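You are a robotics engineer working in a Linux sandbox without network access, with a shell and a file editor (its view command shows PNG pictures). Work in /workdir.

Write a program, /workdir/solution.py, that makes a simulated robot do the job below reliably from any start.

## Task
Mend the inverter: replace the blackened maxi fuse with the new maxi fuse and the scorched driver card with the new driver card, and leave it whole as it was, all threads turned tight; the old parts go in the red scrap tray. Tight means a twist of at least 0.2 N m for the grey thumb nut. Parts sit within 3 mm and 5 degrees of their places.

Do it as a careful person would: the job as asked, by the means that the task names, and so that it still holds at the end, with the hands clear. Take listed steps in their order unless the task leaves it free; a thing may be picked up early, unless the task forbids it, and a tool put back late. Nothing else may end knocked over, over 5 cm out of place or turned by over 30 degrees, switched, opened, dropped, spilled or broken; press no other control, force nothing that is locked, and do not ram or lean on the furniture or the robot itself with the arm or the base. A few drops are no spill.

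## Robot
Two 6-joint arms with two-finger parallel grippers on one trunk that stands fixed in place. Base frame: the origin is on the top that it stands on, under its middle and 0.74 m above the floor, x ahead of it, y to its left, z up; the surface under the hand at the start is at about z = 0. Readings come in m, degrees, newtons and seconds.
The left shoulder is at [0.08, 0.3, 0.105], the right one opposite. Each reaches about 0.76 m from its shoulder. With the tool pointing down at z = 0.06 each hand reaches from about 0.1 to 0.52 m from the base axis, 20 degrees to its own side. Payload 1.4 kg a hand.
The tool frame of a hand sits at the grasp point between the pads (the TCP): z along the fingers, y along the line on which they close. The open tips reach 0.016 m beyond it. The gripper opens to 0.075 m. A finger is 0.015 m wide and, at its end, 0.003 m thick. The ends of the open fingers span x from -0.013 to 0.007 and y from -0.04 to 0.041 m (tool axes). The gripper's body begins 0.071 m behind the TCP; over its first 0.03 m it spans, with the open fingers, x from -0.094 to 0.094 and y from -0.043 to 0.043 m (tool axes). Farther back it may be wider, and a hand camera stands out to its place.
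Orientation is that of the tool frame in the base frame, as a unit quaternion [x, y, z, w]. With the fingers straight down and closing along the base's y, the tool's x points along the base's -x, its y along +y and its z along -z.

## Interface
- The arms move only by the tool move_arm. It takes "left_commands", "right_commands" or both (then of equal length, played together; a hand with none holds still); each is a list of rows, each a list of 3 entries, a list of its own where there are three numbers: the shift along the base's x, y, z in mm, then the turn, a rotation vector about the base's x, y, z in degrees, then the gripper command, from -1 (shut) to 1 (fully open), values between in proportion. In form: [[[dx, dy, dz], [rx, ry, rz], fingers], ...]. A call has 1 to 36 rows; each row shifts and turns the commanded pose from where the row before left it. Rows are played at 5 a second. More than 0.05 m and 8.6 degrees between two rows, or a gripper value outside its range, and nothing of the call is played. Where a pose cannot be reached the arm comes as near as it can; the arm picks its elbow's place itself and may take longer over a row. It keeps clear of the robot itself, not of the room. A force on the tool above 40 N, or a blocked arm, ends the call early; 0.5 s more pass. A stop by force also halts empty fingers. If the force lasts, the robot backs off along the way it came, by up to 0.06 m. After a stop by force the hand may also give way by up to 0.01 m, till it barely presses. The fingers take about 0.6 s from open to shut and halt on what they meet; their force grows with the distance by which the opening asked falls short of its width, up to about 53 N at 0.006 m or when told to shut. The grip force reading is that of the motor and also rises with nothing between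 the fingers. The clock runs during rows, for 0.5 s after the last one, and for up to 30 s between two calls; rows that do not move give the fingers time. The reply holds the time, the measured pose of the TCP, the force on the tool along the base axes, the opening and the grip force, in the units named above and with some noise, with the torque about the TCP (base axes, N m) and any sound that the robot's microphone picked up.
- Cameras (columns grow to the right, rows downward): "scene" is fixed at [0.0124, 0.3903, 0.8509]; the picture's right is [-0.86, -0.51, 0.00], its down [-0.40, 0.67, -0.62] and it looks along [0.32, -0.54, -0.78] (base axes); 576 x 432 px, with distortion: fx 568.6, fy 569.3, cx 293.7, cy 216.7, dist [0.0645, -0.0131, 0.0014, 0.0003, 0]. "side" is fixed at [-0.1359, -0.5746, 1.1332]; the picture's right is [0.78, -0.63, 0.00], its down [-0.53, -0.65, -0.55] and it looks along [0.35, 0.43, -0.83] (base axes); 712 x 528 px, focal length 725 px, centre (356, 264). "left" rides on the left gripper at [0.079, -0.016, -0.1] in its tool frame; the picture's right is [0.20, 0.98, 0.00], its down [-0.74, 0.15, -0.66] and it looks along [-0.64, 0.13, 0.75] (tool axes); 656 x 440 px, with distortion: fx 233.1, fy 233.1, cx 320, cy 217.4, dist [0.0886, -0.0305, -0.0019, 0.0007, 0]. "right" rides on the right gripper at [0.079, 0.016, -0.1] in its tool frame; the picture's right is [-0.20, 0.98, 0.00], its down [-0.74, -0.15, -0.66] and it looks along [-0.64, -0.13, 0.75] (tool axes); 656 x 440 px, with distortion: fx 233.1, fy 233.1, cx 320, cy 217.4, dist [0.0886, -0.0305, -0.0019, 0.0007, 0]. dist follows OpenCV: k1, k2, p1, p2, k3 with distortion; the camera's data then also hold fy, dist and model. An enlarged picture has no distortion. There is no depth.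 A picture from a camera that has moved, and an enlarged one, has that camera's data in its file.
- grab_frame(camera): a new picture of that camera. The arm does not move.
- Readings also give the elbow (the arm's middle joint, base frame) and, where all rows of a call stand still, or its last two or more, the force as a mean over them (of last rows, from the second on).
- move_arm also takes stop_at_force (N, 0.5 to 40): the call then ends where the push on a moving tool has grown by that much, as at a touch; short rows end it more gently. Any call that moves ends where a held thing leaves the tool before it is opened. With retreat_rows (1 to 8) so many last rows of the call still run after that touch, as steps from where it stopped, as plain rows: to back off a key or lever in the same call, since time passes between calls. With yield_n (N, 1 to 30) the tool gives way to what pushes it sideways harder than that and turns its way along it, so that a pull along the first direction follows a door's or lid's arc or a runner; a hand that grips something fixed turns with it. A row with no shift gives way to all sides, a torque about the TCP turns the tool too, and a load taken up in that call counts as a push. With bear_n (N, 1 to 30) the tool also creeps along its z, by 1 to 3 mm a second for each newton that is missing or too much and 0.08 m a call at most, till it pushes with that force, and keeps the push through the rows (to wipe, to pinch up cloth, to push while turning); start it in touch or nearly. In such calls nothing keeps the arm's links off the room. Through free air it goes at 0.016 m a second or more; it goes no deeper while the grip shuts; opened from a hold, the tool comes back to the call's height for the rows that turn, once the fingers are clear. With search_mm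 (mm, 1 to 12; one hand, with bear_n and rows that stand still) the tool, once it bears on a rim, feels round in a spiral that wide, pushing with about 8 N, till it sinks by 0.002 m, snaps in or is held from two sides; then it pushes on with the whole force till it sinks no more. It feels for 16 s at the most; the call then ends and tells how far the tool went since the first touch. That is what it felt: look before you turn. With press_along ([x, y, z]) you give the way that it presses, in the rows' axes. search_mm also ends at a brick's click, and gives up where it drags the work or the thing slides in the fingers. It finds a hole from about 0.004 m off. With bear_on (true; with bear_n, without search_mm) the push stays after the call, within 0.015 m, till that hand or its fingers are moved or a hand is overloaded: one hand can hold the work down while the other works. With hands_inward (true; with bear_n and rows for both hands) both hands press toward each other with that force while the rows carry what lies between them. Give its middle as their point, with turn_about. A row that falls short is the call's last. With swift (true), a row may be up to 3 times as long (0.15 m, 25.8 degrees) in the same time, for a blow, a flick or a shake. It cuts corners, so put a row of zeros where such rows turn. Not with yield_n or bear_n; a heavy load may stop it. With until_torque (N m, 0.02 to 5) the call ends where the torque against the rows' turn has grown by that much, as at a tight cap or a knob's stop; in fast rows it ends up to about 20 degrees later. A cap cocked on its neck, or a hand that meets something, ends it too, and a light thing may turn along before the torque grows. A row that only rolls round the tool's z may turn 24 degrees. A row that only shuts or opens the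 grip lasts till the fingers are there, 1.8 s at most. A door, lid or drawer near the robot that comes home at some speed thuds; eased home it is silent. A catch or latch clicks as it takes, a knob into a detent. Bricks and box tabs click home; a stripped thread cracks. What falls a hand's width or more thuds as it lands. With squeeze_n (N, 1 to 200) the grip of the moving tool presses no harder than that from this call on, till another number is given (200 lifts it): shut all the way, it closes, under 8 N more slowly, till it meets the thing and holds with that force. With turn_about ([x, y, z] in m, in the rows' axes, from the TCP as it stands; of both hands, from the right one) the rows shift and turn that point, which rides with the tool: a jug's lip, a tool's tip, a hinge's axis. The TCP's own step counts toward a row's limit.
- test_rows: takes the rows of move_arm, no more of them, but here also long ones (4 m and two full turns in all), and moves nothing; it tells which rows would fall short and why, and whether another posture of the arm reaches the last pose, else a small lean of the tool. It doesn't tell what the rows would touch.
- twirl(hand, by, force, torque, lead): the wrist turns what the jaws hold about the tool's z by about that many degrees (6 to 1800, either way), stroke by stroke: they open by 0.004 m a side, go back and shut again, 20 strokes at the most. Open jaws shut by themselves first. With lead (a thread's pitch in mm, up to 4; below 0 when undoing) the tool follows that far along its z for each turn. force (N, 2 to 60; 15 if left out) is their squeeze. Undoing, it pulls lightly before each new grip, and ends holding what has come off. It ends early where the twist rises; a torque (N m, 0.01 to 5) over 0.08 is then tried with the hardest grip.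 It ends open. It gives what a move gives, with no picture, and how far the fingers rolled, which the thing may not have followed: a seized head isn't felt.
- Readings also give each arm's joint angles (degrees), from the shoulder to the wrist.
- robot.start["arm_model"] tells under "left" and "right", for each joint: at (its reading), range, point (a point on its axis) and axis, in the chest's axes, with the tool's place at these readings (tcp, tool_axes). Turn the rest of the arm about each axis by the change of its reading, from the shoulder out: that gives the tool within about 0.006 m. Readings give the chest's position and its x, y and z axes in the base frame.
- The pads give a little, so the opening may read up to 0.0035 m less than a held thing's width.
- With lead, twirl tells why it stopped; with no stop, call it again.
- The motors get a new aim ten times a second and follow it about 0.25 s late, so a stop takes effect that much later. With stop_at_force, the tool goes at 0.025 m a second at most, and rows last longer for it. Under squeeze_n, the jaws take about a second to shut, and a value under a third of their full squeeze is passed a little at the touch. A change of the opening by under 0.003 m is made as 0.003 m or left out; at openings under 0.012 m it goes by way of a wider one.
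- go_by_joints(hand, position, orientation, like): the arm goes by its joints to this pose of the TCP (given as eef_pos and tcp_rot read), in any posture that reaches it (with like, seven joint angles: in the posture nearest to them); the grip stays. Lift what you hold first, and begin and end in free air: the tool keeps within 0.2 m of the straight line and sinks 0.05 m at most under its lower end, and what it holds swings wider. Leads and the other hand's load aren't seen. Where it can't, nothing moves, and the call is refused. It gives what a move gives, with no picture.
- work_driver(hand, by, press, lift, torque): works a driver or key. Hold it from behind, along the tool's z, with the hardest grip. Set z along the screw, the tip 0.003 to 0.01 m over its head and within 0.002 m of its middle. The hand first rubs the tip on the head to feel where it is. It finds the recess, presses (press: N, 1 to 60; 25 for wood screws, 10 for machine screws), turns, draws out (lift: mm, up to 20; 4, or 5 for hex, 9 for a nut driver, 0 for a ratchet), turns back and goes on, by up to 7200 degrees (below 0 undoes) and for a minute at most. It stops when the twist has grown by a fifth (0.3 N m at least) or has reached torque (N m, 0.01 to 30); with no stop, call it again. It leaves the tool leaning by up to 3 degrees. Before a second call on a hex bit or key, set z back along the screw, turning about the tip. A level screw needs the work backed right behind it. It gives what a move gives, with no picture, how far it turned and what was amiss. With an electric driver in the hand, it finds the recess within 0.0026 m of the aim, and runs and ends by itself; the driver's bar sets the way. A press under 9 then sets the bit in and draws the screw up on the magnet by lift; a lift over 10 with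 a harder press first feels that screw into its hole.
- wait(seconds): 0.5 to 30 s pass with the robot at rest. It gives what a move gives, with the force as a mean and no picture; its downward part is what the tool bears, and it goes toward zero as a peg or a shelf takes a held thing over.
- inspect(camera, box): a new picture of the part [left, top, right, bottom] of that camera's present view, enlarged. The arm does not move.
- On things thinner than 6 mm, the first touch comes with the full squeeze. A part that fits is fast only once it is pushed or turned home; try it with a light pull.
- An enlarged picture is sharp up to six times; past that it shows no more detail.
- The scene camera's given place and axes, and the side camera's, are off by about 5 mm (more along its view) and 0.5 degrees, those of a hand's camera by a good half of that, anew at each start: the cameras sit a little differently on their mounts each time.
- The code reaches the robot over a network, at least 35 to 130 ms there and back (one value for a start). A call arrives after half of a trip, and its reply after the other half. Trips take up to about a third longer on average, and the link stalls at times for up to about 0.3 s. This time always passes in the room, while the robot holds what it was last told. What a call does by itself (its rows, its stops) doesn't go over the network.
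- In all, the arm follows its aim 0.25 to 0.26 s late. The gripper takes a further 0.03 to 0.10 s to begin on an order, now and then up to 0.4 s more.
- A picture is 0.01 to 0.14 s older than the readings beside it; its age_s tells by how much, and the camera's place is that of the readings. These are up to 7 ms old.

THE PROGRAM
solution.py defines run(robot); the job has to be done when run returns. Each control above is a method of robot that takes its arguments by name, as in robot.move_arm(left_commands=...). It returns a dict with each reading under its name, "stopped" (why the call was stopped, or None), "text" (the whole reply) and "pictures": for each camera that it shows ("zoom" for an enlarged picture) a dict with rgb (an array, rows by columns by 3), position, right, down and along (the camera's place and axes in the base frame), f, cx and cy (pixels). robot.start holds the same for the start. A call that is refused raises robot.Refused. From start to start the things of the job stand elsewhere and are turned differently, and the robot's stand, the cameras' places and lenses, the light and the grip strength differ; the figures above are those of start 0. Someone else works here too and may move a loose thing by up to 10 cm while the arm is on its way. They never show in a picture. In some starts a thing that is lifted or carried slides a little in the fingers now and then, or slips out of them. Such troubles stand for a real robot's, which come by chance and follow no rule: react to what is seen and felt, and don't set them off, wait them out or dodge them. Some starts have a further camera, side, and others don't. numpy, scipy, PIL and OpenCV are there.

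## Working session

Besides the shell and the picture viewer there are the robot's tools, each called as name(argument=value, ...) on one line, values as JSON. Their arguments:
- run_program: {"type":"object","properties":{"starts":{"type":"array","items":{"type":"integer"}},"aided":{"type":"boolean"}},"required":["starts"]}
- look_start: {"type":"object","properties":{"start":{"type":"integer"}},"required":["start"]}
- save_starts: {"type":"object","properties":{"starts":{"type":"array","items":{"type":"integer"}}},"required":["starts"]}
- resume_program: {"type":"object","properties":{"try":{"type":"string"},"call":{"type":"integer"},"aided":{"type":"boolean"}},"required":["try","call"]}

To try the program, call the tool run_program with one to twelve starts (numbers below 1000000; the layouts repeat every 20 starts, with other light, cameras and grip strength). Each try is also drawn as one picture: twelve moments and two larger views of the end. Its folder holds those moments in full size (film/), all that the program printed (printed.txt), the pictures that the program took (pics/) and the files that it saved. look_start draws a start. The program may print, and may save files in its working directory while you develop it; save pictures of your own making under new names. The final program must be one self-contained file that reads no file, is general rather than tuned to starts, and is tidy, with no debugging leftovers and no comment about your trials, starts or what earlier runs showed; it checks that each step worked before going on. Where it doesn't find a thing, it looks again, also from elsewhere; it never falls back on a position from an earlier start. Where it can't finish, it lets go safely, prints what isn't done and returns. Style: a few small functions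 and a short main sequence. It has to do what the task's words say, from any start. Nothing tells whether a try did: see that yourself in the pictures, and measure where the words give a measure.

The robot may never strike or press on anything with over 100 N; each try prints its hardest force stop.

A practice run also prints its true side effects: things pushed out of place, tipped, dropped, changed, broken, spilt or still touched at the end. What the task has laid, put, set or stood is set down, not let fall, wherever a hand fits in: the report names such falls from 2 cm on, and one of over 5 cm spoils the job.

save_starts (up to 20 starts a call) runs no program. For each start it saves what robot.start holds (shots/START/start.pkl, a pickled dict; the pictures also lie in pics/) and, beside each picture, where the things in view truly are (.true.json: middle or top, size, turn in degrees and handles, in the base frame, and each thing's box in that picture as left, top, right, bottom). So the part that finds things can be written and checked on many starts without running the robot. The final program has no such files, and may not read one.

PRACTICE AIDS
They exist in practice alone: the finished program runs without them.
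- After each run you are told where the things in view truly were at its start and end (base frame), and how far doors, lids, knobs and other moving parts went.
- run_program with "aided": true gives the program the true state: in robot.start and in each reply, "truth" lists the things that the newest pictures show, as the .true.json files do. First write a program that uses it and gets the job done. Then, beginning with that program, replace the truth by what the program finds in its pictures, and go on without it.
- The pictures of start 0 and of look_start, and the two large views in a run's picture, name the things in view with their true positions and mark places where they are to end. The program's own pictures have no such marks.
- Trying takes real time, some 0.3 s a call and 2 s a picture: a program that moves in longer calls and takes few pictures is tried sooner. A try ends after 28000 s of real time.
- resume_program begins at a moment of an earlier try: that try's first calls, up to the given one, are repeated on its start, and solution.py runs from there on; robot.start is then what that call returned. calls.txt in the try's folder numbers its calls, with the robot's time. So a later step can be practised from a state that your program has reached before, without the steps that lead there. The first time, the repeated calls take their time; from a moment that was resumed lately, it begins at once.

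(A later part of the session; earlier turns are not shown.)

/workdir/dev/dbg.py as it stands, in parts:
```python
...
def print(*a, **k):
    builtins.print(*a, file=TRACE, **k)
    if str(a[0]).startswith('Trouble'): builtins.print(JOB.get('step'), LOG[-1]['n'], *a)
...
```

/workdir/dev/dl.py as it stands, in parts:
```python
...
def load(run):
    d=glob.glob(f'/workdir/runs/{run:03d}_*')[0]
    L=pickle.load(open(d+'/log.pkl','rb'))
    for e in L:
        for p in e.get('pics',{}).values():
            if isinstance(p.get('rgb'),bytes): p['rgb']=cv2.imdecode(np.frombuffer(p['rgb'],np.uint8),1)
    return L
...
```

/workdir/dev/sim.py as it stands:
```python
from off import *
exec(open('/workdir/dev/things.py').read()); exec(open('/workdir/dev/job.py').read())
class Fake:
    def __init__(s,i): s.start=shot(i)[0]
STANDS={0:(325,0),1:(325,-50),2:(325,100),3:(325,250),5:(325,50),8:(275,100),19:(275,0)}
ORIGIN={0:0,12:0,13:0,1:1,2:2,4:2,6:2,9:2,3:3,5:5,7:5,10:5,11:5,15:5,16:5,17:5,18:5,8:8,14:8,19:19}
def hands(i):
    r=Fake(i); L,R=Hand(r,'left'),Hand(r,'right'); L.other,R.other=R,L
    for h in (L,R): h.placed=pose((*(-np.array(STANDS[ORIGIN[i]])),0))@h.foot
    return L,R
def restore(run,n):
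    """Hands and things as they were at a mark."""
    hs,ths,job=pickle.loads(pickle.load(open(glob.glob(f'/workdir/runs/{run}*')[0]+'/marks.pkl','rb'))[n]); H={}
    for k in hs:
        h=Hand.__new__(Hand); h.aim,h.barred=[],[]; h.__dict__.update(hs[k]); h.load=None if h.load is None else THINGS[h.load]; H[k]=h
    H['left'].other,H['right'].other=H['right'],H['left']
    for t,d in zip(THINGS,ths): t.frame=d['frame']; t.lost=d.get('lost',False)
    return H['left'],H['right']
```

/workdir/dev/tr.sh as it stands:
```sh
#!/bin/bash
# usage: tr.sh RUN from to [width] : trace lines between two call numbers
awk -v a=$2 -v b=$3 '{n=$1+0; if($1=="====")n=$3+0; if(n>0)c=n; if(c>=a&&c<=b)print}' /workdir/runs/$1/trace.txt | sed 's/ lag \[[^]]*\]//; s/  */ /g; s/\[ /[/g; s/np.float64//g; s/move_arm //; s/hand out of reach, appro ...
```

run_program(starts=[102,103,105,106,108,109,112,113,114,115,116,117], aided=true)

```text
start 102: the program ran to its end; ended at 2123 s after 1657 calls; force stops 1, the hardest at 40 N; side effects: inv card is still touched; picture: runs/037_start102/film.png
truly, at the start (base frame, m): inverter guard middle [0.325, 0.1, 0.069], turned -90.0 degrees; inverter cover middle [0.325, 0.1, 0.067], turned -90.0 degrees; new maxi fuse middle [0.232, -0.064, 0.013], turned -56.0 degrees; new driver card middle [0.258, -0.218, 0.012], turned 12.0 degrees; grey thumb nut middle [0.274, 0.186, 0.088], turned -90.0 degrees; grey thumb nut middle [0.376, 0.186, 0.088], turned -90.0 degrees; grey thumb nut middle [0.273, 0.014, 0.088], turned -90.0 degrees; grey thumb nut middle [0.376, 0.014, 0.088], turned -90.0 degrees; inv scrap top [0.381, -0.074, 0.012], turned -88.0 degrees; inverter chassis middle [0.325, 0.106, 0.048], turned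 -90.0 degrees; repair kit board middle [0.375, 0.1, 0.011], turned -90.0 degrees; red scrap tray middle [0.381, -0.074, 0.021], turned -88.0 degrees; inverter leaflet middle [0.643, 0.1, 0.133], turned -90.0 degrees
truly, at the end (base frame, m): inverter guard middle [0.461, 0.343, 0.022], turned -90.0 degrees; inverter cover middle [0.309, 0.345, 0.045], turned -89.0 degrees; new maxi fuse middle [0.3, 0.129, 0.04], turned -90.0 degrees; new driver card middle [0.307, 0.078, 0.116], turned -90.0 degrees; grey thumb nut middle [0.443, 0.182, 0.017], turned -98.0 degrees; grey thumb nut middle [0.475, 0.154, 0.017], turned -123.0 degrees; grey thumb nut middle [0.472, 0.019, 0.017], turned -117.0 degrees; grey thumb nut middle [0.475, 0.072, 0.017], turned -41.0 degrees; blackened maxi fuse middle [0.374, -0.051, 0.017], turned -59.0 degrees; scorched driver card middle [0.392, -0.093, 0.016], turned -19.0 degrees; inv scrap top [0.381, -0.074, 0.012], turned -88.0 degrees; inverter chassis middle [0.324, 0.106, 0.049], turned -90.0 degrees; repair kit board middle [0.375, 0.1, 0.011], turned -90.0 degrees; red scrap tray middle [0.381, -0.074, 0.021], turned -88.0 degrees; inverter leaflet middle [0.643, 0.1, 0.133], turned -90.0 degrees
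10 693 Trouble: the old card has slipped from the fingers.
11 951 Trouble: the new card does not go in.
11 1094 Trouble: the new card does not go in.
11 1234 Trouble: the new card does not go in.
11 1372 Trouble: the new card does not go in.
11 1506 Trouble: the new card does not go in.
11 1654 Trouble: the new card does not go in.
FAILED step 11 call 1657 Failed('gave up')

start 103: the program ran to its end; ended at 2618 s after 1634 calls; force stops 0; side effects: none; picture: runs/037_start103/film.png
truly, at the start (base frame, m): inverter guard middle [0.325, 0.25, 0.069], turned -90.0 degrees; inverter cover middle [0.325, 0.25, 0.067], turned -90.0 degrees; new maxi fuse middle [0.14, 0.119, 0.005], turned -22.0 degrees; new driver card middle [0.116, -0.05, 0.004], turned 82.0 degrees; grey thumb nut middle [0.273, 0.336, 0.088], turned -90.0 degrees; grey thumb nut middle [0.376, 0.337, 0.088], turned -90.0 degrees; grey thumb nut middle [0.273, 0.164, 0.088], turned -90.0 degrees; grey thumb nut middle [0.376, 0.164, 0.088], turned -90.0 degrees; inv scrap top [0.367, 0.074, 0.012], turned -5.0 degrees; repair kit board middle [0.375, 0.25, 0.011], turned -90.0 degrees; inverter chassis middle [0.325, 0.257, 0.048], turned -90.0 degrees; red scrap tray middle [0.367, 0.074, 0.021], turned -5.0 degrees; inverter leaflet middle [0.643, 0.25, 0.133], turned -90.0 degrees
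truly, at the end (base frame, m): inverter guard middle [0.315, 0.245, 0.071], turned -85.0 degrees; inverter cover middle [0.315, 0.246, 0.069], turned -85.0 degrees; new maxi fuse middle [0.287, 0.273, 0.04], turned -85.0 degrees; new driver card middle [0.295, 0.22, 0.043], turned -85.0 degrees; grey thumb nut middle [0.256, 0.327, 0.091], turned -11.0 degrees; grey thumb nut middle [0.441, 0.363, 0.017], turned -61.0 degrees; grey thumb nut middle [0.477, 0.222, 0.017], turned -112.0 degrees; grey thumb nut middle [0.473, 0.167, 0.017], turned -119.0 degrees; blackened maxi fuse middle [0.346, 0.079, 0.017], turned -33.0 degrees; scorched driver card middle [0.39, 0.075, 0.016], turned -111.0 degrees; inv scrap top [0.367, 0.075, 0.012], turned -5.0 degrees; repair kit board middle [0.375, 0.25, 0.011], turned -90.0 degrees; inverter chassis middle [0.314, 0.252, 0.049], turned -85.0 degrees; inverter leaflet middle [0.643, 0.25, 0.133], turned -90.0 degrees; red scrap tray middle [0.367, 0.075, 0.021], turned -5.0 degrees
15 1011 Trouble: a nut does not take its thread.
15 1130 Trouble: a nut does not take its thread.
15 1262 Trouble: a nut does not take its thread.
15 1386 Trouble: a nut does not take its thread.
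15 1512 Trouble: a nut does not take its thread.
15 1631 Trouble: a nut does not take its thread.
FAILED step 15 call 1634 Failed('gave up')

start 105: the program ran to its end; ended at 1838 s after 1210 calls; force stops 0; side effects: none; picture: runs/037_start105/film.png
truly, at the start (base frame, m): inverter guard middle [0.325, 0.05, 0.069], turned -90.0 degrees; inverter cover middle [0.325, 0.05, 0.067], turned -90.0 degrees; new maxi fuse middle [0.123, -0.098, 0.005], turned 88.0 degrees; new driver card middle [0.234, -0.247, 0.012], turned 167.0 degrees; grey thumb nut middle [0.274, 0.136, 0.088], turned -90.0 degrees; grey thumb nut middle [0.376, 0.136, 0.088], turned -90.0 degrees; grey thumb nut middle [0.273, -0.036, 0.088], turned -90.0 degrees; grey thumb nut middle [0.376, -0.036, 0.088], turned -90.0 degrees; inv scrap top [0.357, -0.165, 0.012], turned -90.0 degrees; red scrap tray middle [0.357, -0.165, 0.021], turned -90.0 degrees; inverter chassis middle [0.325, 0.056, 0.048], turned -90.0 degrees; repair kit board middle [0.375, 0.05, 0.011], turned -90.0 degrees; inverter leaflet middle [0.643, 0.05, 0.133], turned -90.0 degrees
truly, at the end (base frame, m): inverter guard middle [0.326, 0.05, 0.069], turned -90.0 degrees; inverter cover middle [0.326, 0.05, 0.067], turned -90.0 degrees; new maxi fuse middle [0.302, 0.08, 0.037], turned -90.0 degrees; new driver card middle [0.304, 0.026, 0.041], turned -90.0 degrees; grey thumb nut middle [0.274, 0.136, 0.088], turned -49.0 degrees; grey thumb nut middle [0.377, 0.136, 0.088], turned -45.0 degrees; grey thumb nut middle [0.274, -0.037, 0.088], turned -41.0 degrees; grey thumb nut middle [0.377, -0.037, 0.088], turned -53.0 degrees; blackened maxi fuse middle [0.349, -0.147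, 0.017], turned -29.0 degrees; scorched driver card middle [0.36, -0.199, 0.016], turned 179.0 degrees; inv scrap top [0.357, -0.165, 0.012], turned -90.0 degrees; red scrap tray middle [0.357, -0.165, 0.021], turned -90.0 degrees; inverter chassis middle [0.326, 0.056, 0.048], turned -90.0 degrees; repair kit board middle [0.375, 0.05, 0.011], turned -90.0 degrees
done 1210 1837.9 cpu 55

start 106: the program ran to its end; ended at 1941 s after 1273 calls; force stops 0; side effects: none; picture: runs/037_start106/film.png
truly, at the start (base frame, m): inverter guard middle [0.325, 0.1, 0.069], turned -90.0 degrees; inverter cover middle [0.325, 0.1, 0.067], turned -90.0 degrees; new maxi fuse middle [0.206, -0.112, 0.012], turned -56.0 degrees; new driver card middle [0.288, -0.212, 0.012], turned -163.0 degrees; grey thumb nut middle [0.274, 0.186, 0.088], turned -90.0 degrees; grey thumb nut middle [0.376, 0.186, 0.088], turned -90.0 degrees; grey thumb nut middle [0.273, 0.014, 0.088], turned -90.0 degrees; grey thumb nut middle [0.376, 0.014, 0.088], turned -90.0 degrees; inv scrap top [0.357, -0.115, 0.012], turned -90.0 degrees; red scrap tray middle [0.357, -0.115, 0.021], turned -90.0 degrees; inverter chassis middle [0.325, 0.106, 0.048], turned -90.0 degrees; repair kit board middle [0.375, 0.1, 0.011], turned -90.0 degrees; inverter leaflet middle [0.643, 0.1, 0.133], turned -90.0 degrees
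truly, at the end (base frame, m): inverter guard middle [0.325, 0.1, 0.069], turned -90.0 degrees; inverter cover middle [0.325, 0.1, 0.067], turned -90.0 degrees; new maxi fuse middle [0.301, 0.13, 0.038], turned -90.0 degrees; new driver card middle [0.303, 0.076, 0.041], turned -90.0 degrees; grey thumb nut middle [0.273, 0.187, 0.088], turned -33.0 degrees; grey thumb nut middle [0.376, 0.186, 0.088], turned -51.0 degrees; grey thumb nut middle [0.273, 0.014, 0.088], turned -73.0 degrees; grey thumb nut middle [0.376, 0.013, 0.088], turned -87.0 degrees; blackened maxi fuse middle [0.364, -0.078, 0.017], turned -45.0 degrees; scorched driver card middle [0.36, -0.15, 0.016], turned -171.0 degrees; inv scrap top [0.357, -0.115, 0.012], turned -90.0 degrees; red scrap tray middle [0.357, -0.115, 0.021], turned -90.0 degrees; inverter chassis middle [0.325, 0.107, 0.048], turned -90.0 degrees; repair kit board middle [0.375, 0.1, 0.011], turned -90.0 degrees
9 529 Trouble: the right arm was stopped on its way.
done 1273 1941.3 cpu 68

start 108: the program ran to its end; ended at 2229 s after 1419 calls; force stops 0; side effects: none; picture: runs/037_start108/film.png
truly, at the start (base frame, m): inverter guard middle [0.275, 0.1, 0.069], turned -90.0 degrees; inverter cover middle [0.275, 0.1, 0.067], turned -90.0 degrees; new maxi fuse middle [0.153, -0.056, 0.01], turned 14.0 degrees; new driver card middle [0.018, -0.137, 0.004], turned -44.0 degrees; grey thumb nut middle [0.224, 0.186, 0.088], turned -90.0 degrees; grey thumb nut middle [0.326, 0.186, 0.088], turned -90.0 degrees; grey thumb nut middle [0.223, 0.014, 0.088], turned -90.0 degrees; grey thumb nut middle [0.326, 0.014, 0.088], turned -90.0 degrees; inv scrap top [0.295, -0.104, 0.012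], turned 142.0 degrees; repair kit board middle [0.325, 0.1, 0.011], turned -90.0 degrees; inverter chassis middle [0.275, 0.106, 0.048], turned -90.0 degrees; red scrap tray middle [0.295, -0.104, 0.021], turned 142.0 degrees; inverter leaflet middle [0.593, 0.1, 0.133], turned -90.0 degrees
truly, at the end (base frame, m): inverter guard middle [0.276, 0.1, 0.069], turned -90.0 degrees; inverter cover middle [0.276, 0.1, 0.067], turned -90.0 degrees; new maxi fuse middle [0.252, 0.13, 0.037], turned -90.0 degrees; new driver card middle [0.253, 0.076, 0.041], turned -90.0 degrees; grey thumb nut middle [0.224, 0.187, 0.088], turned -62.0 degrees; grey thumb nut middle [0.327, 0.186, 0.088], turned 137.0 degrees; grey thumb nut middle [0.224, 0.014, 0.088], turned -69.0 degrees; grey thumb nut middle [0.327, 0.013, 0.088], turned -103.0 degrees; blackened maxi fuse middle [0.266, -0.09, 0.017], turned -65.0 degrees; scorched driver card middle [0.319, -0.132, 0.016], turned -165.0 degrees; inv scrap top [0.295, -0.104, 0.012], turned 142.0 degrees; red scrap tray middle [0.295, -0.104, 0.021], turned 142.0 degrees; inverter chassis middle [0.275, 0.107, 0.048], turned -90.0 degrees; repair kit board middle [0.325, 0.1, 0.011], turned -90.0 degrees
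11 749 Trouble: the right arm was stopped on its way.
11 765 Trouble: the right arm was stopped on its way.
11 776 Trouble: the right arm was stopped on its way.
17 1388 Trouble: the left arm was stopped on its way.
done 1419 2228.7 cpu 74

start 109: the program ran to its end; ended at 2000 s after 1293 calls; force stops 0; side effects: none; picture: runs/037_start109/film.png
truly, at the start (base frame, m): inverter guard middle [0.325, 0.1, 0.069], turned -90.0 degrees; inverter cover middle [0.325, 0.1, 0.067], turned -90.0 degrees; new maxi fuse middle [0.076, -0.03, 0.005], turned 4.0 degrees; new driver card middle [0.211, -0.163, 0.012], turned 99.0 degrees; grey thumb nut middle [0.274, 0.186, 0.088], turned -90.0 degrees; grey thumb nut middle [0.376, 0.186, 0.088], turned -90.0 degrees; grey thumb nut middle [0.273, 0.014, 0.088], turned -90.0 degrees; grey thumb nut middle [0.376, 0.014, 0.088], turned -90.0 degrees; inv scrap top [0.383, -0.087, 0.012], turned -41.0 degrees; inverter chassis middle [0.325, 0.106, 0.048], turned -90.0 degrees; repair kit board middle [0.375, 0.1, 0.011], turned -90.0 degrees; red scrap tray middle [0.383, -0.087, 0.021], turned -41.0 degrees; inverter leaflet middle [0.643, 0.1, 0.133], turned -90.0 degrees
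truly, at the end (base frame, m): inverter guard middle [0.325, 0.1, 0.069], turned -91.0 degrees; inverter cover middle [0.325, 0.1, 0.067], turned -90.0 degrees; new maxi fuse middle [0.301, 0.13, 0.038], turned -90.0 degrees; new driver card middle [0.303, 0.076, 0.041], turned -90.0 degrees; grey thumb nut middle [0.274, 0.187, 0.088], turned -29.0 degrees; grey thumb nut middle [0.377, 0.186, 0.088], turned -95.0 degrees; grey thumb nut middle [0.273, 0.014, 0.088], turned -62.0 degrees; grey thumb nut middle [0.376, 0.013, 0.088], turned -133.0 degrees; blackened maxi fuse middle [0.348, -0.081, 0.017], turned -59.0 degrees; scorched driver card middle [0.405, -0.113, 0.016], turned -169.0 degrees; inv scrap top [0.383, -0.087, 0.012], turned -41.0 degrees; red scrap tray middle [0.383, -0.087, 0.021], turned -41.0 degrees; inverter chassis middle [0.325, 0.106, 0.048], turned -90.0 degrees; repair kit board middle [0.375, 0.1, 0.011], turned -90.0 degrees
9 521 Trouble: the fingers have missed the new fuse.
done 1293 2000.1 cpu 71

start 112: the program ran to its end; ended at 1775 s after 1169 calls; force stops 0; side effects: none; picture: runs/037_start112/film.png
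truly, at the start (base frame, m): inverter guard middle [0.325, 0.0, 0.069], turned -90.0 degrees; inverter cover middle [0.325, 0.0, 0.067], turned -90.0 degrees; new maxi fuse middle [0.219, -0.121, 0.013], turned -131.0 degrees; new driver card middle [0.282, -0.303, 0.012], turned 90.0 degrees; grey thumb nut middle [0.274, 0.086, 0.088], turned -90.0 degrees; grey thumb nut middle [0.376, 0.086, 0.088], turned -90.0 degrees; grey thumb nut middle [0.273, -0.086, 0.088], turned -90.0 degrees; grey thumb nut middle [0.376, -0.086, 0.088], turned -90.0 degrees; inv scrap top [0.357, -0.215, 0.012], turned -90.0 degrees; red scrap tray middle [0.357, -0.215, 0.021], turned -90.0 degrees; inverter chassis middle [0.325, 0.006, 0.048], turned -90.0 degrees; repair kit board middle [0.375, 0.0, 0.011], turned -90.0 degrees; inverter leaflet middle [0.643, 0.0, 0.133], turned -90.0 degrees
truly, at the end (base frame, m): inverter guard middle [0.325, 0.0, 0.069], turned -90.0 degrees; inverter cover middle [0.325, 0.0, 0.067], turned -90.0 degrees; new maxi fuse middle [0.301, 0.03, 0.038], turned -90.0 degrees; new driver card middle [0.303, -0.024, 0.041], turned -90.0 degrees; grey thumb nut middle [0.274, 0.086, 0.088], turned -50.0 degrees; grey thumb nut middle [0.377, 0.086, 0.088], turned -45.0 degrees; grey thumb nut middle [0.274, -0.087, 0.088], turned -45.0 degrees; grey thumb nut middle [0.377, -0.087, 0.088], turned -67.0 degrees; scorched driver card middle [0.355, -0.251, 0.016], turned 175.0 degrees; inv scrap top [0.357, -0.215, 0.012], turned -90.0 degrees; red scrap tray middle [0.357, -0.215, 0.021], turned -90.0 degrees; inverter chassis middle [0.325, 0.006, 0.048], turned -90.0 degrees; repair kit board middle [0.375, 0.0, 0.011], turned -90.0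 degrees
done 1169 1775.0 cpu 59

start 113: the program ran to its end; ended at 1963 s after 1239 calls; force stops 0; side effects: none; picture: runs/037_start113/film.png
truly, at the start (base frame, m): inverter guard middle [0.325, 0.0, 0.069], turned -90.0 degrees; inverter cover middle [0.325, 0.0, 0.067], turned -90.0 degrees; new maxi fuse middle [0.141, -0.161, 0.005], turned -22.0 degrees; new driver card middle [0.199, -0.272, 0.008], turned -100.0 degrees; grey thumb nut middle [0.274, 0.086, 0.088], turned -90.0 degrees; grey thumb nut middle [0.376, 0.086, 0.088], turned -90.0 degrees; grey thumb nut middle [0.273, -0.086, 0.088], turned -90.0 degrees; grey thumb nut middle [0.376, -0.086, 0.088], turned -90.0 degrees; inv scrap top [0.367, -0.193, 0.012], turned 152.0 degrees; red scrap tray middle [0.367, -0.193, 0.021], turned 152.0 degrees; inverter chassis middle [0.325, 0.006, 0.048], turned -90.0 degrees; repair kit board middle [0.375, 0.0, 0.011], turned -90.0 degrees; inverter leaflet middle [0.643, 0.0, 0.133], turned -90.0 degrees
truly, at the end (base frame, m): inverter guard middle [0.325, 0.0, 0.069], turned -90.0 degrees; inverter cover middle [0.325, 0.0, 0.067], turned -90.0 degrees; new maxi fuse middle [0.301, 0.029, 0.038], turned -90.0 degrees; new driver card middle [0.303, -0.024, 0.041], turned -90.0 degrees; grey thumb nut middle [0.274, 0.086, 0.088], turned -45.0 degrees; grey thumb nut middle [0.377, 0.086, 0.088], turned 116.0 degrees; grey thumb nut middle [0.274, -0.087, 0.088], turned -53.0 degrees; grey thumb nut middle [0.377, -0.087, 0.088], turned 160.0 degrees; blackened maxi fuse middle [0.399, -0.21, 0.017], turned -143.0 degrees; scorched driver card middle [0.346, -0.186, 0.016], turned -177.0 degrees; inv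 scrap top [0.367, -0.193, 0.012], turned 152.0 degrees; red scrap tray middle [0.367, -0.193, 0.021], turned 152.0 degrees; inverter chassis middle [0.325, 0.006, 0.048], turned -90.0 degrees; repair kit board middle [0.375, 0.0, 0.011], turned -90.0 degrees
done 1239 1963.0 cpu 63

start 114: the program ran to its end; ended at 1952 s after 1269 calls; force stops 0; side effects: none; picture: runs/037_start114/film.png
truly, at the start (base frame, m): inverter guard middle [0.275, 0.1, 0.069], turned -90.0 degrees; inverter cover middle [0.275, 0.1, 0.067], turned -90.0 degrees; new maxi fuse middle [0.168, -0.057, 0.013], turned -101.0 degrees; new driver card middle [0.263, -0.146, 0.012], turned -111.0 degrees; grey thumb nut middle [0.224, 0.186, 0.088], turned -90.0 degrees; grey thumb nut middle [0.326, 0.186, 0.088], turned -90.0 degrees; grey thumb nut middle [0.223, 0.014, 0.088], turned -90.0 degrees; grey thumb nut middle [0.326, 0.014, 0.088], turned -90.0 degrees; inv scrap top [0.355, -0.102, 0.012], turned -177.0 degrees; red scrap tray middle [0.355, -0.102, 0.021], turned -177.0 degrees; repair kit board middle [0.325, 0.1, 0.011], turned -90.0 degrees; inverter chassis middle [0.275, 0.106, 0.048], turned -90.0 degrees; inverter leaflet middle [0.593, 0.1, 0.133], turned -90.0 degrees
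truly, at the end (base frame, m): inverter guard middle [0.275, 0.099, 0.069], turned -90.0 degrees; inverter cover middle [0.275, 0.1, 0.067], turned -90.0 degrees; new maxi fuse middle [0.251, 0.13, 0.038], turned -90.0 degrees; new driver card middle [0.253, 0.076, 0.041], turned -90.0 degrees; grey thumb nut middle [0.224, 0.186, 0.088], turned -20.0 degrees; grey thumb nut middle [0.327, 0.186, 0.088], turned -32.0 degrees; grey thumb nut middle [0.224, 0.013, 0.088], turned -67.0 degrees; grey thumb nut middle [0.327, 0.013, 0.088], turned -54.0 degrees; blackened maxi fuse middle [0.323, -0.111, 0.017], turned -51.0 degrees; scorched driver card middle [0.384, -0.11, 0.016], turned -167.0 degrees; inv scrap top [0.355, -0.102, 0.012], turned -177.0 degrees; red scrap tray middle [0.355, -0.102, 0.021], turned -177.0 degrees; inverter chassis middle [0.275, 0.106, 0.048], turned -90.0 degrees; repair kit board middle [0.325, 0.1, 0.011], turned -90.0 degrees; inverter leaflet middle [0.593, 0.1, 0.133], turned -90.0 degrees
done 1269 1952.0 cpu 59

start 115: the program ran to its end; ended at 1838 s after 1160 calls; force stops 0; side effects: none; picture: runs/037_start115/film.png
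truly, at the start (base frame, m): inverter guard middle [0.325, 0.05, 0.069], turned -90.0 degrees; inverter cover middle [0.325, 0.05, 0.067], turned -90.0 degrees; new maxi fuse middle [0.185, -0.15, 0.005], turned 87.0 degrees; new driver card middle [0.225, -0.198, 0.012], turned 87.0 degrees; grey thumb nut middle [0.274, 0.136, 0.088], turned -90.0 degrees; grey thumb nut middle [0.376, 0.136, 0.088], turned -90.0 degrees; grey thumb nut middle [0.273, -0.036, 0.088], turned -90.0 degrees; grey thumb nut middle [0.376, -0.036, 0.088], turned -90.0 degrees; inv scrap top [0.373, -0.132, 0.012], turned -165.0 degrees; red scrap tray middle [0.373, -0.132, 0.021], turned -165.0 degrees; inverter chassis middle [0.325, 0.056, 0.048], turned -90.0 degrees; repair kit board middle [0.375, 0.05, 0.011], turned -90.0 degrees; inverter leaflet middle [0.643, 0.05, 0.133], turned -90.0 degrees
truly, at the end (base frame, m): inverter guard middle [0.326, 0.05, 0.069], turned -90.0 degrees; inverter cover middle [0.326, 0.049, 0.067], turned -90.0 degrees; new maxi fuse middle [0.301, 0.08, 0.038], turned -90.0 degrees; new driver card middle [0.303, 0.026, 0.041], turned -90.0 degrees; grey thumb nut middle [0.274, 0.136, 0.088], turned -50.0 degrees; grey thumb nut middle [0.377, 0.136, 0.088], turned -40.0 degrees; grey thumb nut middle [0.274, -0.037, 0.088], turned -46.0 degrees; grey thumb nut middle [0.377, -0.037, 0.088], turned -109.0 degrees; blackened maxi fuse middle [0.412, -0.117, 0.017], turned -75.0 degrees; scorched driver card middle [0.349, -0.146, 0.016], turned -169.0 degrees; inv scrap top [0.373, -0.132, 0.012], turned -165.0 degrees; red scrap tray middle [0.373, -0.132, 0.021], turned -165.0 degrees; inverter chassis middle [0.325, 0.056, 0.048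], turned -90.0 degrees; repair kit board middle [0.375, 0.05, 0.011], turned -90.0 degrees
8 485 Trouble: the left arm was stopped on its way.
done 1160 1838.1 cpu 54

start 116: the program ran to its end; ended at 1870 s after 1204 calls; force stops 1, the hardest at 40 N; side effects: none; picture: runs/037_start116/film.png
truly, at the start (base frame, m): inverter guard middle [0.325, 0.05, 0.069], turned -90.0 degrees; inverter cover middle [0.325, 0.05, 0.067], turned -90.0 degrees; new maxi fuse middle [0.233, -0.125, 0.013], turned -112.0 degrees; new driver card middle [0.261, -0.286, 0.012], turned -164.0 degrees; grey thumb nut middle [0.274, 0.136, 0.088], turned -90.0 degrees; grey thumb nut middle [0.376, 0.136, 0.088], turned -90.0 degrees; grey thumb nut middle [0.273, -0.036, 0.088], turned -90.0 degrees; grey thumb nut middle [0.376, -0.036, 0.088], turned -90.0 degrees; inv scrap top [0.413, -0.146, 0.012], turned 146.0 degrees; red scrap tray middle [0.413, -0.146, 0.021], turned 146.0 degrees; inverter chassis middle [0.325, 0.056, 0.048], turned -90.0 degrees; repair kit board middle [0.375, 0.05, 0.011], turned -90.0 degrees; inverter leaflet middle [0.643, 0.05, 0.133], turned -90.0 degrees
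truly, at the end (base frame, m): inverter guard middle [0.325, 0.049, 0.069], turned -90.0 degrees; inverter cover middle [0.325, 0.05, 0.067], turned -90.0 degrees; new maxi fuse middle [0.301, 0.08, 0.038], turned -90.0 degrees; new driver card middle [0.303, 0.026, 0.041], turned -90.0 degrees; grey thumb nut middle [0.274, 0.136, 0.088], turned -45.0 degrees; grey thumb nut middle [0.377, 0.136, 0.088], turned -41.0 degrees; grey thumb nut middle [0.274, -0.037, 0.088], turned -42.0 degrees; grey thumb nut middle [0.377, -0.037, 0.088], turned -114.0 degrees; blackened maxi fuse middle [0.398, -0.126, 0.017], turned -78.0 degrees; scorched driver card middle [0.434, -0.169, 0.016], turned -174.0 degrees; inv scrap top [0.413, -0.146, 0.012], turned 146.0 degrees; inverter chassis middle [0.325, 0.056, 0.048], turned -90.0 degrees; red scrap tray middle [0.413, -0.146, 0.021], turned 146.0 degrees; repair kit board middle [0.375, 0.05, 0.011], turned -90.0 degrees
5 355 Trouble: the right arm was stopped on its way.
done 1204 1869.6 cpu 70

start 117: the program ran to its end; ended at 1993 s after 1282 calls; force stops 0; side effects: none; picture: runs/037_start117/film.png
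truly, at the start (base frame, m): inverter guard middle [0.325, 0.05, 0.069], turned -90.0 degrees; inverter cover middle [0.325, 0.05, 0.067], turned -90.0 degrees; new maxi fuse middle [0.162, -0.167, 0.005], turned 125.0 degrees; new driver card middle [0.235, -0.26, 0.012], turned -115.0 degrees; grey thumb nut middle [0.274, 0.136, 0.088], turned -90.0 degrees; grey thumb nut middle [0.376, 0.136, 0.088], turned -90.0 degrees; grey thumb nut middle [0.273, -0.036, 0.088], turned -90.0 degrees; grey thumb nut middle [0.376, -0.036, 0.088], turned -90.0 degrees; inv scrap top [0.372, -0.139, 0.012], turned 143.0 degrees; red scrap tray middle [0.372, -0.139, 0.021], turned 143.0 degrees; inverter chassis middle [0.325, 0.056, 0.048], turned -90.0 degrees; repair kit board middle [0.375, 0.05, 0.011], turned -90.0 degrees; inverter leaflet middle [0.647, 0.057, 0.133], turned -90.0 degrees
truly, at the end (base frame, m): inverter guard middle [0.325, 0.049, 0.069], turned -90.0 degrees; inverter cover middle [0.325, 0.049, 0.067], turned -90.0 degrees; new maxi fuse middle [0.301, 0.079, 0.038], turned -90.0 degrees; new driver card middle [0.303, 0.026, 0.041], turned -90.0 degrees; grey thumb nut middle [0.273, 0.136, 0.088], turned -42.0 degrees; grey thumb nut middle [0.376, 0.136, 0.088], turned -50.0 degrees; grey thumb nut middle [0.273, -0.037, 0.088], turned -39.0 degrees; grey thumb nut middle [0.376, -0.037, 0.088], turned 66.0 degrees; blackened maxi fuse middle [0.347, -0.134, 0.017], turned -27.0 degrees; scorched driver card middle [0.386, -0.148, 0.016], turned -138.0 degrees; inv scrap top [0.372, -0.139, 0.012], turned 143.0 degrees; red scrap tray middle [0.372, -0.139, 0.021], turned 143.0 degrees; inverter chassis middle [0.325, 0.056, 0.048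], turned -90.0 degrees; repair kit board middle [0.375, 0.05, 0.011], turned -90.0 degrees
done 1282 1992.8 cpu 65
```

```bash
cd /workdir && export PYTHONPATH=$PYTHONPATH:/workdir/dev && cat > /tmp/ch.py <<'EOF'
from sim import *
np.set_printoptions(precision=1,suppress=True,linewidth=200)
for run in sys.argv[2:]:
  for d in sorted(glob.glob(f'/workdir/runs/{run}')):
    L=pickle.load(open(d+'/log.pkl','rb')); M=pickle.load(open(d+'/marks.pkl','rb')); o=pickle.loads(M[max(M)])[2]['origin']; last=None; print(d[14:])
    for e in L:
        for t in e.get('truth') or []:
            if 'chassis' in t['name']:
                c=np.r_[1000*np.array(t['centre'])-o,t['yaw'],t.get('tilt') or 0]
                if last is None or abs(c-last).max()>float(sys.argv[1]): print('   ',e['n'],c); last=c
EOF
python3 /tmp/ch.py 0.9 037_start102 037_start103 | head -60
```

```text
037_start102
    1 [  0.   6.  48. -90.   0.]
    65 [  0.   7.  48. -90.   0.]
    66 [  0.   6.  48. -90.   0.]
    71 [  0.   7.  48. -90.   0.]
    72 [  0.   6.  48. -90.   0.]
    101 [  0.   7.  48. -90.   0.]
    110 [  0.   6.  48. -90.   0.]
    146 [  0.   7.  48. -90.   0.]
    254 [  0.   6.  48. -90.   0.]
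    270 [  0.   7.  48. -90.   0.]
    310 [  0.   6.  48. -90.   0.]
    317 [  0.   7.  48. -90.   0.]
    318 [  0.   6.  48. -90.   0.]
    348 [  1.   6.  49. -90.   2.]
    349 [  0.   6.  48. -90.   0.]
    356 [  1.   6.  49. -90.   1.]
    357 [  0.   6.  48. -90.   0.]
    366 [  1.   6.  48. -90.   0.]
    369 [  0.   6.  48. -90.   0.]
    375 [  2.   6.  50. -90.   3.]
    376 [  3.   6.  50. -90.   3.]
    377 [  2.   6.  50. -90.   3.]
    378 [  0.   6.  48. -90.   0.]
    383 [  2.   6.  49. -90.   2.]
    391 [  1.   6.  49. -90.   1.]
    392 [  2.   6.  50. -90.   3.]
    393 [  2.   6.  49. -90.   2.]
    399 [  1.   6.  49. -90.   1.]
    400 [  3.   6.  50. -90.   3.]
    401 [  2.   6.  50. -90.   3.]
    402 [  2.   6.  49. -90.   2.]
    413 [  1.   6.  49. -90.   1.]
    473 [  0.   6.  48. -90.   0.]
    498 [  1.   6.  48. -90.   0.]
    691 [  0.   6.  48. -90.   0.]
    692 [  1.   6.  48. -90.   0.]
    731 [  1.   6.  49. -90.   2.]
    732 [ -2.   6.  49. -90.   2.]
    1308 [ -1.   6.  49. -90.   2.]
037_start103
    1 [  0.   7.  48. -90.   0.]
    61 [  0.   6.  48. -90.   0.]
    155 [  0.   7.  48. -90.   0.]
    287 [  0.   7.  48. -90.   1.]
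    290 [  0.   7.  48. -90.   0.]
    997 [-12.   1.  49. -85.   2.]
    1099 [-12.   2.  49. -85.   2.]
    1252 [-11.   2.  49. -85.   2.]
```

```bash
cd /workdir && dev/tr.sh 037_start102 678 740 175 | head -80
```

```text
678 glide r p[-19.7 -29.4 96.4] e[1.8 -0.2 3.2][0.2 -0. -0. ] F [0.3 0.2 3.3] w 26.7 0.1
684 settle True r p[-21.1 -28.5 93.1] e[0.4 0.7 -0.1][-0. 0.2 0.3] F [-0.8 -1.2 -3.7] w 26.7 0.1
685 glide r p[-23. -29.2 62. ] e[-1.5 -0.1 0.9][-0.2 0.2 0. ] F [0.4 -0.6 1.7] w 26.7 0.1
689 settle True r p[-21.1 -29.4 60.8] e[0.4 -0.3 -0.4][-0.3 0.3 -0.6] F [-1.4 -4.3 -2.5] w 26.7 0.0
690 jaws 0 r p[-21.7 -29. 60.8] F [-1.4 -4.8 -0.6] w 11.3 58.0
691 push [0 -17 -20] l p[-51.9 86.2 75.7] F [-0.5 17. 20. ] w 9.6 58.4
692 !! stopped in row 4 (right hand): the held thing left the tool; the commanded pose is now the measured one
Trouble: the old card has slipped from the fingers.
695 jaws 14 r p[7.4 1.3 154.4] F [0.2 -0.1 -0.8] w 13.9 0.1
697 jaws 24 l p[-52.4 87.9 78.3] F [-1.3 1.6 0.4] w 23.5 0.1
698 glide l p[-46.1 90.6 137.4] e[6.3 2.7 -0.6][-0.2 -1.2 0.6] F [-2.6 -2.4 -2.9] w 23.5 0.1
699 travel r p[-69.4 -440.1 149.2] e[1.2 -0.1 -0.8][0.1 0.1 0.1] F [4.8 0.1 3. ] w 13.9 0.1
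chose gap 20.0 cost 18.7 75 yaw 5 pitch 0 [9.9 9.8 112.9] 
701 travel l p[11.2 9.8 116.2] e[1.4 0.1 3.3][-0.1 -0.4 0.2] F [1.8 2. 2.9] w 75.1 0.1
702 fix l 181 [-1.1 0.9 -0. -0.1 -0.1 0.1]
703 seen old card 0.35 [-30.1 -33.6 16.4 111.7 -5.1 -139.6] change [-24.3 -43.9 16. ] [111.7 -5.1 -139.6]
chose gap 20.0 cost 18.6 75 yaw -3 pitch 0 [-14.4 -34.1 112.9] 
706 travel l p[-12.5 -34.5 112.6] e[1.9 -0.4 -0.3][0.1 -0.1 0.2] F [4.1 -4.5 2.4] w 75.1 0.2
707 fix l 223 [-0.3 -0.4 0.7 0.1 0. 0.2]
708 seen old card 0.21 [-15.9 -24.9 19.5 -97.5 1.4 151.3] change [13.1 9. 16. ] [-97.5 1.4 151.3]
708 seen old card 0.71 [-22.6 -23.9 64.1 0.3 1.1 0. ] change [-1.5 0.2 3.1] [0.3 1.1 0. ]
chose gap 20.0 cost 18.5 75 yaw 1 pitch 0 [-0.9 -17.3 112.9] 
712 travel l p[-1.1 -17.4 110.3] e[-0.3 -0.1 -2.6][0.3 0.2 0.3] F [6.2 -4.1 2.7] w 75.1 0.1
713 fix l 186 [0.2 0.4 -0. -0.1 0. -0.2]
714 seen old card 0.13 [-15.6 -26.4 16.2 112.5 -6.2 -138.6] change [0.9 -9.7 16. ] [112.5 -6.2 -138.6]
714 seen old card 0.65 [-22.5 -23.8 63.6 0.8 -5.1 0.2] change [0.4 0.4 2.7] [0.8 -5.1 0.2]
chose gap 20.0 cost 5.3 75 yaw 18 pitch 0 [-21.1 -23.6 117.7] 
717 travel l p[-21.5 -23.4 115.7] e[-0.4 0.2 -2. ][0.1 0.2 0.1] F [4.3 -2.6 3.1] w 75.1 0.0
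718 fix l 181 [0. 0.1 -0.6 0.1 -0.1 -0. ]
719 seen old card 0.11 [-17.2 -22.6 19.8 -94.5 -12.4 151.3] change [18.2 2.7 -18.8] [-94.5 -12.4 151.3]
719 seen old card 0.69 [-24.5 -24.1 66.7 0.5 1. 0.1] change [-3.2 0. 5.7] [0.5 1. 0.1]
721 travel l p[-82. 284.4 152.4] e[-0.9 -0.6 2.4][0.3 0. 0.1] F [3.7 0.2 4.1] w 75.1 0.1
chose gap 6.0 cost 0.0 64.0 yaw -25 pitch 35 [-30.3 -21.4 71.3] ((49.6),)
723 travel r p[-29.9 -20.6 103.2] e[0.4 0.7 2. ][0.1 -0.2 0.3] F [-2.9 -7.7 -2.7] w 63.8 0.1
724 fix r 173 [-0.5 -0.1 1. 0.1 -0.5 0.1]
725 seen old card 0.59 [-24.2 -22.2 64.9 0.1 -0.9 0.7] change [0.8 1.8 -1.7] [-0.3 -1.9 0.6]
726 glide r p[-29.4 -19.3 90.6] e[0.2 0.4 3.1][0.1 0. 0.2] F [-0.3 0.2 2.7] w 63.8 0.1
728 settle True r p[-29.2 -19.4 87.5] e[0.4 0.3 -0.1][-0. 0.1 0.1] F [0.8 -0.8 2.3] w 63.8 0.2
729 glide r p[-28.9 -19. 70.5] e[0.6 0.7 1. ][0.2 0. 0.1] F [3.5 6.5 1.9] w 63.8 0.0
730 jaws 0 r p[-28.9 -18.8 70.5] F [3. 6.9 2.8] w 48.1 57.7
731 glide r p[-28.9 -18.9 74.3] e[-0.1 -0.1 -26.2][-1.8 1. -0.3] F [-0.8 -4.7 -12.3] w 48.1 56.8
==== mark 731 discard t=1066
chose gap 20.0 cost 5.7 75 yaw -5 pitch 5 [56.3 -172.9 138. ] 
732 !! heard: pop
733 travel r p[58.4 -177.8 133.3] e[2.1 -4.9 -4.7][-0.5 0.7 -0.3] F [7.7 5.2 3.2] w 47.8 56.3
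734 fix r 147 [-1.1 -0.8 -0.3 0.1 -0.3 0.2]
735 seen tray 0.84 [57.1 -173.6 32.5 -1.2 0.3 -87.8] change [0.7 -0.8 1.6] [-0.1 0.3 0.1]
chose gap 8.0 cost 12.1 65.80000000000001 yaw 31 pitch 30 [54.2 -200.6 58.3] 
738 travel r p[53.4 -200.4 74.3] e[-0.8 0.2 0. ][-0.3 0.3 0.3] F [0.6 0.7 3.2] w 47.8 56.5
739 fix r 89 [0.2 1. 1.2 0.1 -0.3 -0.2]
740 seen old card 0.60 [59.3 -196.4 66.6 -1.7 5. 56.5] change [1.1 1. -0.6] [-1.3 -0.3 -0.3]
```

```bash
cd /workdir && grep -n "==== mark" runs/037_start103/trace.txt | sed -n 14,30p | cut -c1-100; export PYTHONPATH=$PYTHONPATH:/workdir/dev; python3 - <<'EOF'
from sim import *
d='/workdir/runs/037_start103'; L=pickle.load(open(d+'/log.pkl','rb'))
print([(e['n']) for e in L if 700<e['n']<1000 and any('chassis' in t['name'] for t in e.get('truth') or [])])
EOF
```

```text
396:==== mark 574 step 10 scrap the old card t=903
422:==== mark 610 discard t=954
439:==== mark 626 step 11 fit the new card t=973
466:==== mark 654 hand_over t=1018
488:==== mark 683 plug t=1061
519:==== mark 718 step 12 put the guard back t=1105
544:==== mark 755 step 13 put the cover back t=1151
569:==== mark 791 step 14 screw a nut on t=1197
579:==== mark 801 start_thread t=1212
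590:==== mark 821 tighten t=1243
642:==== mark 892 step 15 screw a nut on t=1364
652:==== mark 902 start_thread t=1380
746:==== mark 1033 start_thread t=1600
842:==== mark 1152 start_thread t=1804
939:==== mark 1277 start_thread t=2015
1038:==== mark 1402 start_thread t=2224
1134:==== mark 1529 start_thread t=2438
[701, 702, 703, 704, 705, 706, 707, 708, 709, 710, 711, 712, 713, 714, 715, 716, 717, 718, 719, 720, 721, 722, 723, 724, 725, 726, 727, 728, 729, 730, 731, 732, 733, 734, 735, 736, 737, 738, 739, 740, 741, 742, 743, 744, 745, 746, 747, 748, 749, 750, 751, 752, 753, 754, 755, 756, 757, 758, 759, 760, 761, 762, 763, 764, 765, 766, 767, 768, 769, 770, 771, 772, 773, 774, 775, 776, 777, 778, 779, 780, 781, 782, 783, 784, 785, 786, 787, 788, 789, 790, 791, 792, 793, 794, 795, 796, 797, 798, 799, 800, 801, 802, 803, 804, 805, 806, 807, 808, 809, 810, 811, 812, 813, 814, 815, 816, 817, 818, 819, 820, 821, 822, 823, 824, 825, 826, 827, 828, 829, 830, 831, 832, 833, 834, 835, 836, 837, 838, 839, 840, 841, 842, 843, 844, 845, 846, 847, 848, 849, 850, 851, 852, 853, 854, 855, 856, 857, 858, 859, 860, 861, 862, 863, 864, 865, 866, 867, 868, 869, 870, 871, 872, 873, 874, 875, 876, 877, 878, 879, 880, 881, 882, 883, 884, 885, 886, 887, 888, 889, 890, 891, 892, 893, 894, 895, 896, 897, 898, 899, 900, 901, 902, 903, 904, 905, 906, 907, 908, 909, 910, 911, 912, 913, 914, 915, 916, 917, 918, 919, 920, 921, 922, 923, 924, 925, 926, 927, 928, 929, 930, 931, 932, 933, 934, 935, 936, 937, 938, 939, 940, 941, 942, 943, 944, 945, 946, 947, 948, 949, 950, 951, 952, 953, 954, 955, 956, 957, 958, 959, 960, 961, 962, 963, 964, 965, 966, 967, 968, 969, 970, 971, 972, 973, 974, 975, 976, 977, 978, 979, 980, 981, 982, 983, 984, 985, 986, 987, 988, 989, 990, 991, 992, 993, 994, 995, 996, 997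, 998, 999]
```

```bash
cd /workdir && dev/tr.sh 037_start103 892 1012 150 | awk 'NR<30 || NR>62' | head -75
```

```text
892 glide l p[-49.2 84.9 136.4] e[3. 0.5 -1.6][0.1 -0.6 0. ] F [-3.1 0.2 -3.3] w 43.9 0.1
==== mark 892 step 15 screw a nut on t=1364
chose gap 6.0 cost 0.0 44 yaw 2 pitch 15 [148. 56. 27.7] (25.8,)
894 travel l p[147.7 56.6 58.9] e[-0.3 0.6 1.2][0. 0.1 -0.1] F [0.1 0.3 2.9] w 43.9 0.1
895 fix l 183 [-0.1 0.4 0.8 0.1 -0.1 0.2]
896 seen nut 0.96 [149. 56.3 25.4 0.1 0.5 0.2] change [-1.2 0.2 0.4] [0.1 0.5 0.2]
897 glide l p[146.8 57.3 47.4] e[-0.1 1.1 1.3][0.2 -0.1 0.1] F [0.5 0.8 2.9] w 43.9 0.0
899 settle True l p[146.7 56.3 45.2] e[-0.2 0.1 -0.9][0.2 0.2 0. ] F [-3.9 0.2 1.2] w 43.9 0.0
900 glide l p[146.2 56.2 28.1] e[-0.6 -0. 0. ][-0. 0.4 0.1] F [0.5 -1.7 2.6] w 43.9 0.0
901 jaws 0 l p[146. 56.1 26.8] F [0.7 0.3 5. ] w 24.7 55.8
902 glide l p[140.7 56.3 48.1] e[-5.2 0.3 -8.7][-0. 1.6 0.1] F [-0.4 -0.5 -3. ] w 24.7 56.3
==== mark 902 start_thread t=1380
905 travel l p[47.3 85.6 124. ] e[-0.7 0.1 -1.4][0. 0.2 0.2] F [4.2 0.2 2.3] w 24.7 56.3
906 fix l 227 [0. -0.3 0.5 -0. 0.1 -0.1]
907 seen nut 0.22 [51.7 85.8 120.2 -1.1 1.8 8. ] change [1.2 -0.2 -1.9] [-1.2 1.4 -0.1]
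907 seen nut 0.31 [55.5 87.4 116.7 1.3 -0.6 7.4] change [5.2 1.7 -5.4] [1.3 -0.9 -0.8]
909 fix l 221 [0.5 -1.8 -1. 0. -0.3 -0.1]
910 glide l p[55.7 79.3 117.1] e[-0.3 0.1 -1.7][-0. 0.1 0.1] F [1.7 0.8 2.3] w 24.7 56.3
917 settle False l p[55.4 79. 118.3] e[-0.6 -0.2 -0.6][0.1 -0.6 0.1] F [0.5 0.8 2.5] w 24.7 56.0
918 glide l p[58.1 79.8 112.6] e[2.2 0.6 2.8][0. -0.9 -0.5] F [0.2 -1.5 2. ] w 24.7 55.7
919 push [-0. -0. -4.] l p[58.1 79.1 107. ] F [0. -0.1 1.7] w 24.7 55.5
922 push [0. 0. 5.] l p[53.7 92.9 112.4] F [0. 0.7 -3.3] w 24.7 56.2
923 push [0. 0. 6.] l p[55.1 93.4 120.2] F [0.4 -0.3 -3.1] w 24.7 56.1
926 fix l 223 [0.5 -1.8 -0.7 0. -0.2 -0.1]
927 glide l p[56.6 79.3 118.3] e[0.6 0. -0.5][-0. -0. -0.1] F [4.4 0.7 1.8] w 24.7 55.6
929 settle True l p[55.8 79.2 118.3] e[-0.1 -0. -0.5][-0. -0.3 -0. ] F [4.9 0.5 1.9] w 24.7 56.1
930 glide l p[58.4 79.5 110.7] e[2.5 0.2 0.9][0.1 -1. -0. ] F [1.2 0.5 3.2] w 24.7 55.7
931 push [-0. -0. -4.] l p[57. 79.3 106.4] F [-0.3 -0.5 5. ] w 24.7 55.9
934 push [0. 0. 5.] l p[51.2 93.6 112.2] F [-0.3 1.2 -3.9] w 24.7 56.0
1008 settle True l p[110.7 109.5 46.2] e[-0.9 -1.1 -0.9][-0.3 0.3 0.1] F [-6.5 -0.2 -1. ] w 24.7 55.5
1009 glide l p[112.1 110.9 28.9] e[0.4 0.3 0.8][0.2 -0.2 -0.3] F [0.8 -0.6 2.3] w 24.7 55.7
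1010 jaws 43 l p[111.6 112. 28.3] F [-0.6 -0.3 2.2] w 42.8 0.0
1011 glide l p[116.4 113. 136. ] e[4.8 1. -2. ][0.1 -0.7 0. ] F [-6. -0.6 -2.6] w 42.8 0.0
Trouble: a nut does not take its thread.
chose gap 19.0 cost 5.9 75 yaw -250 pitch 0 [118.5 112.3 90. ] 
```

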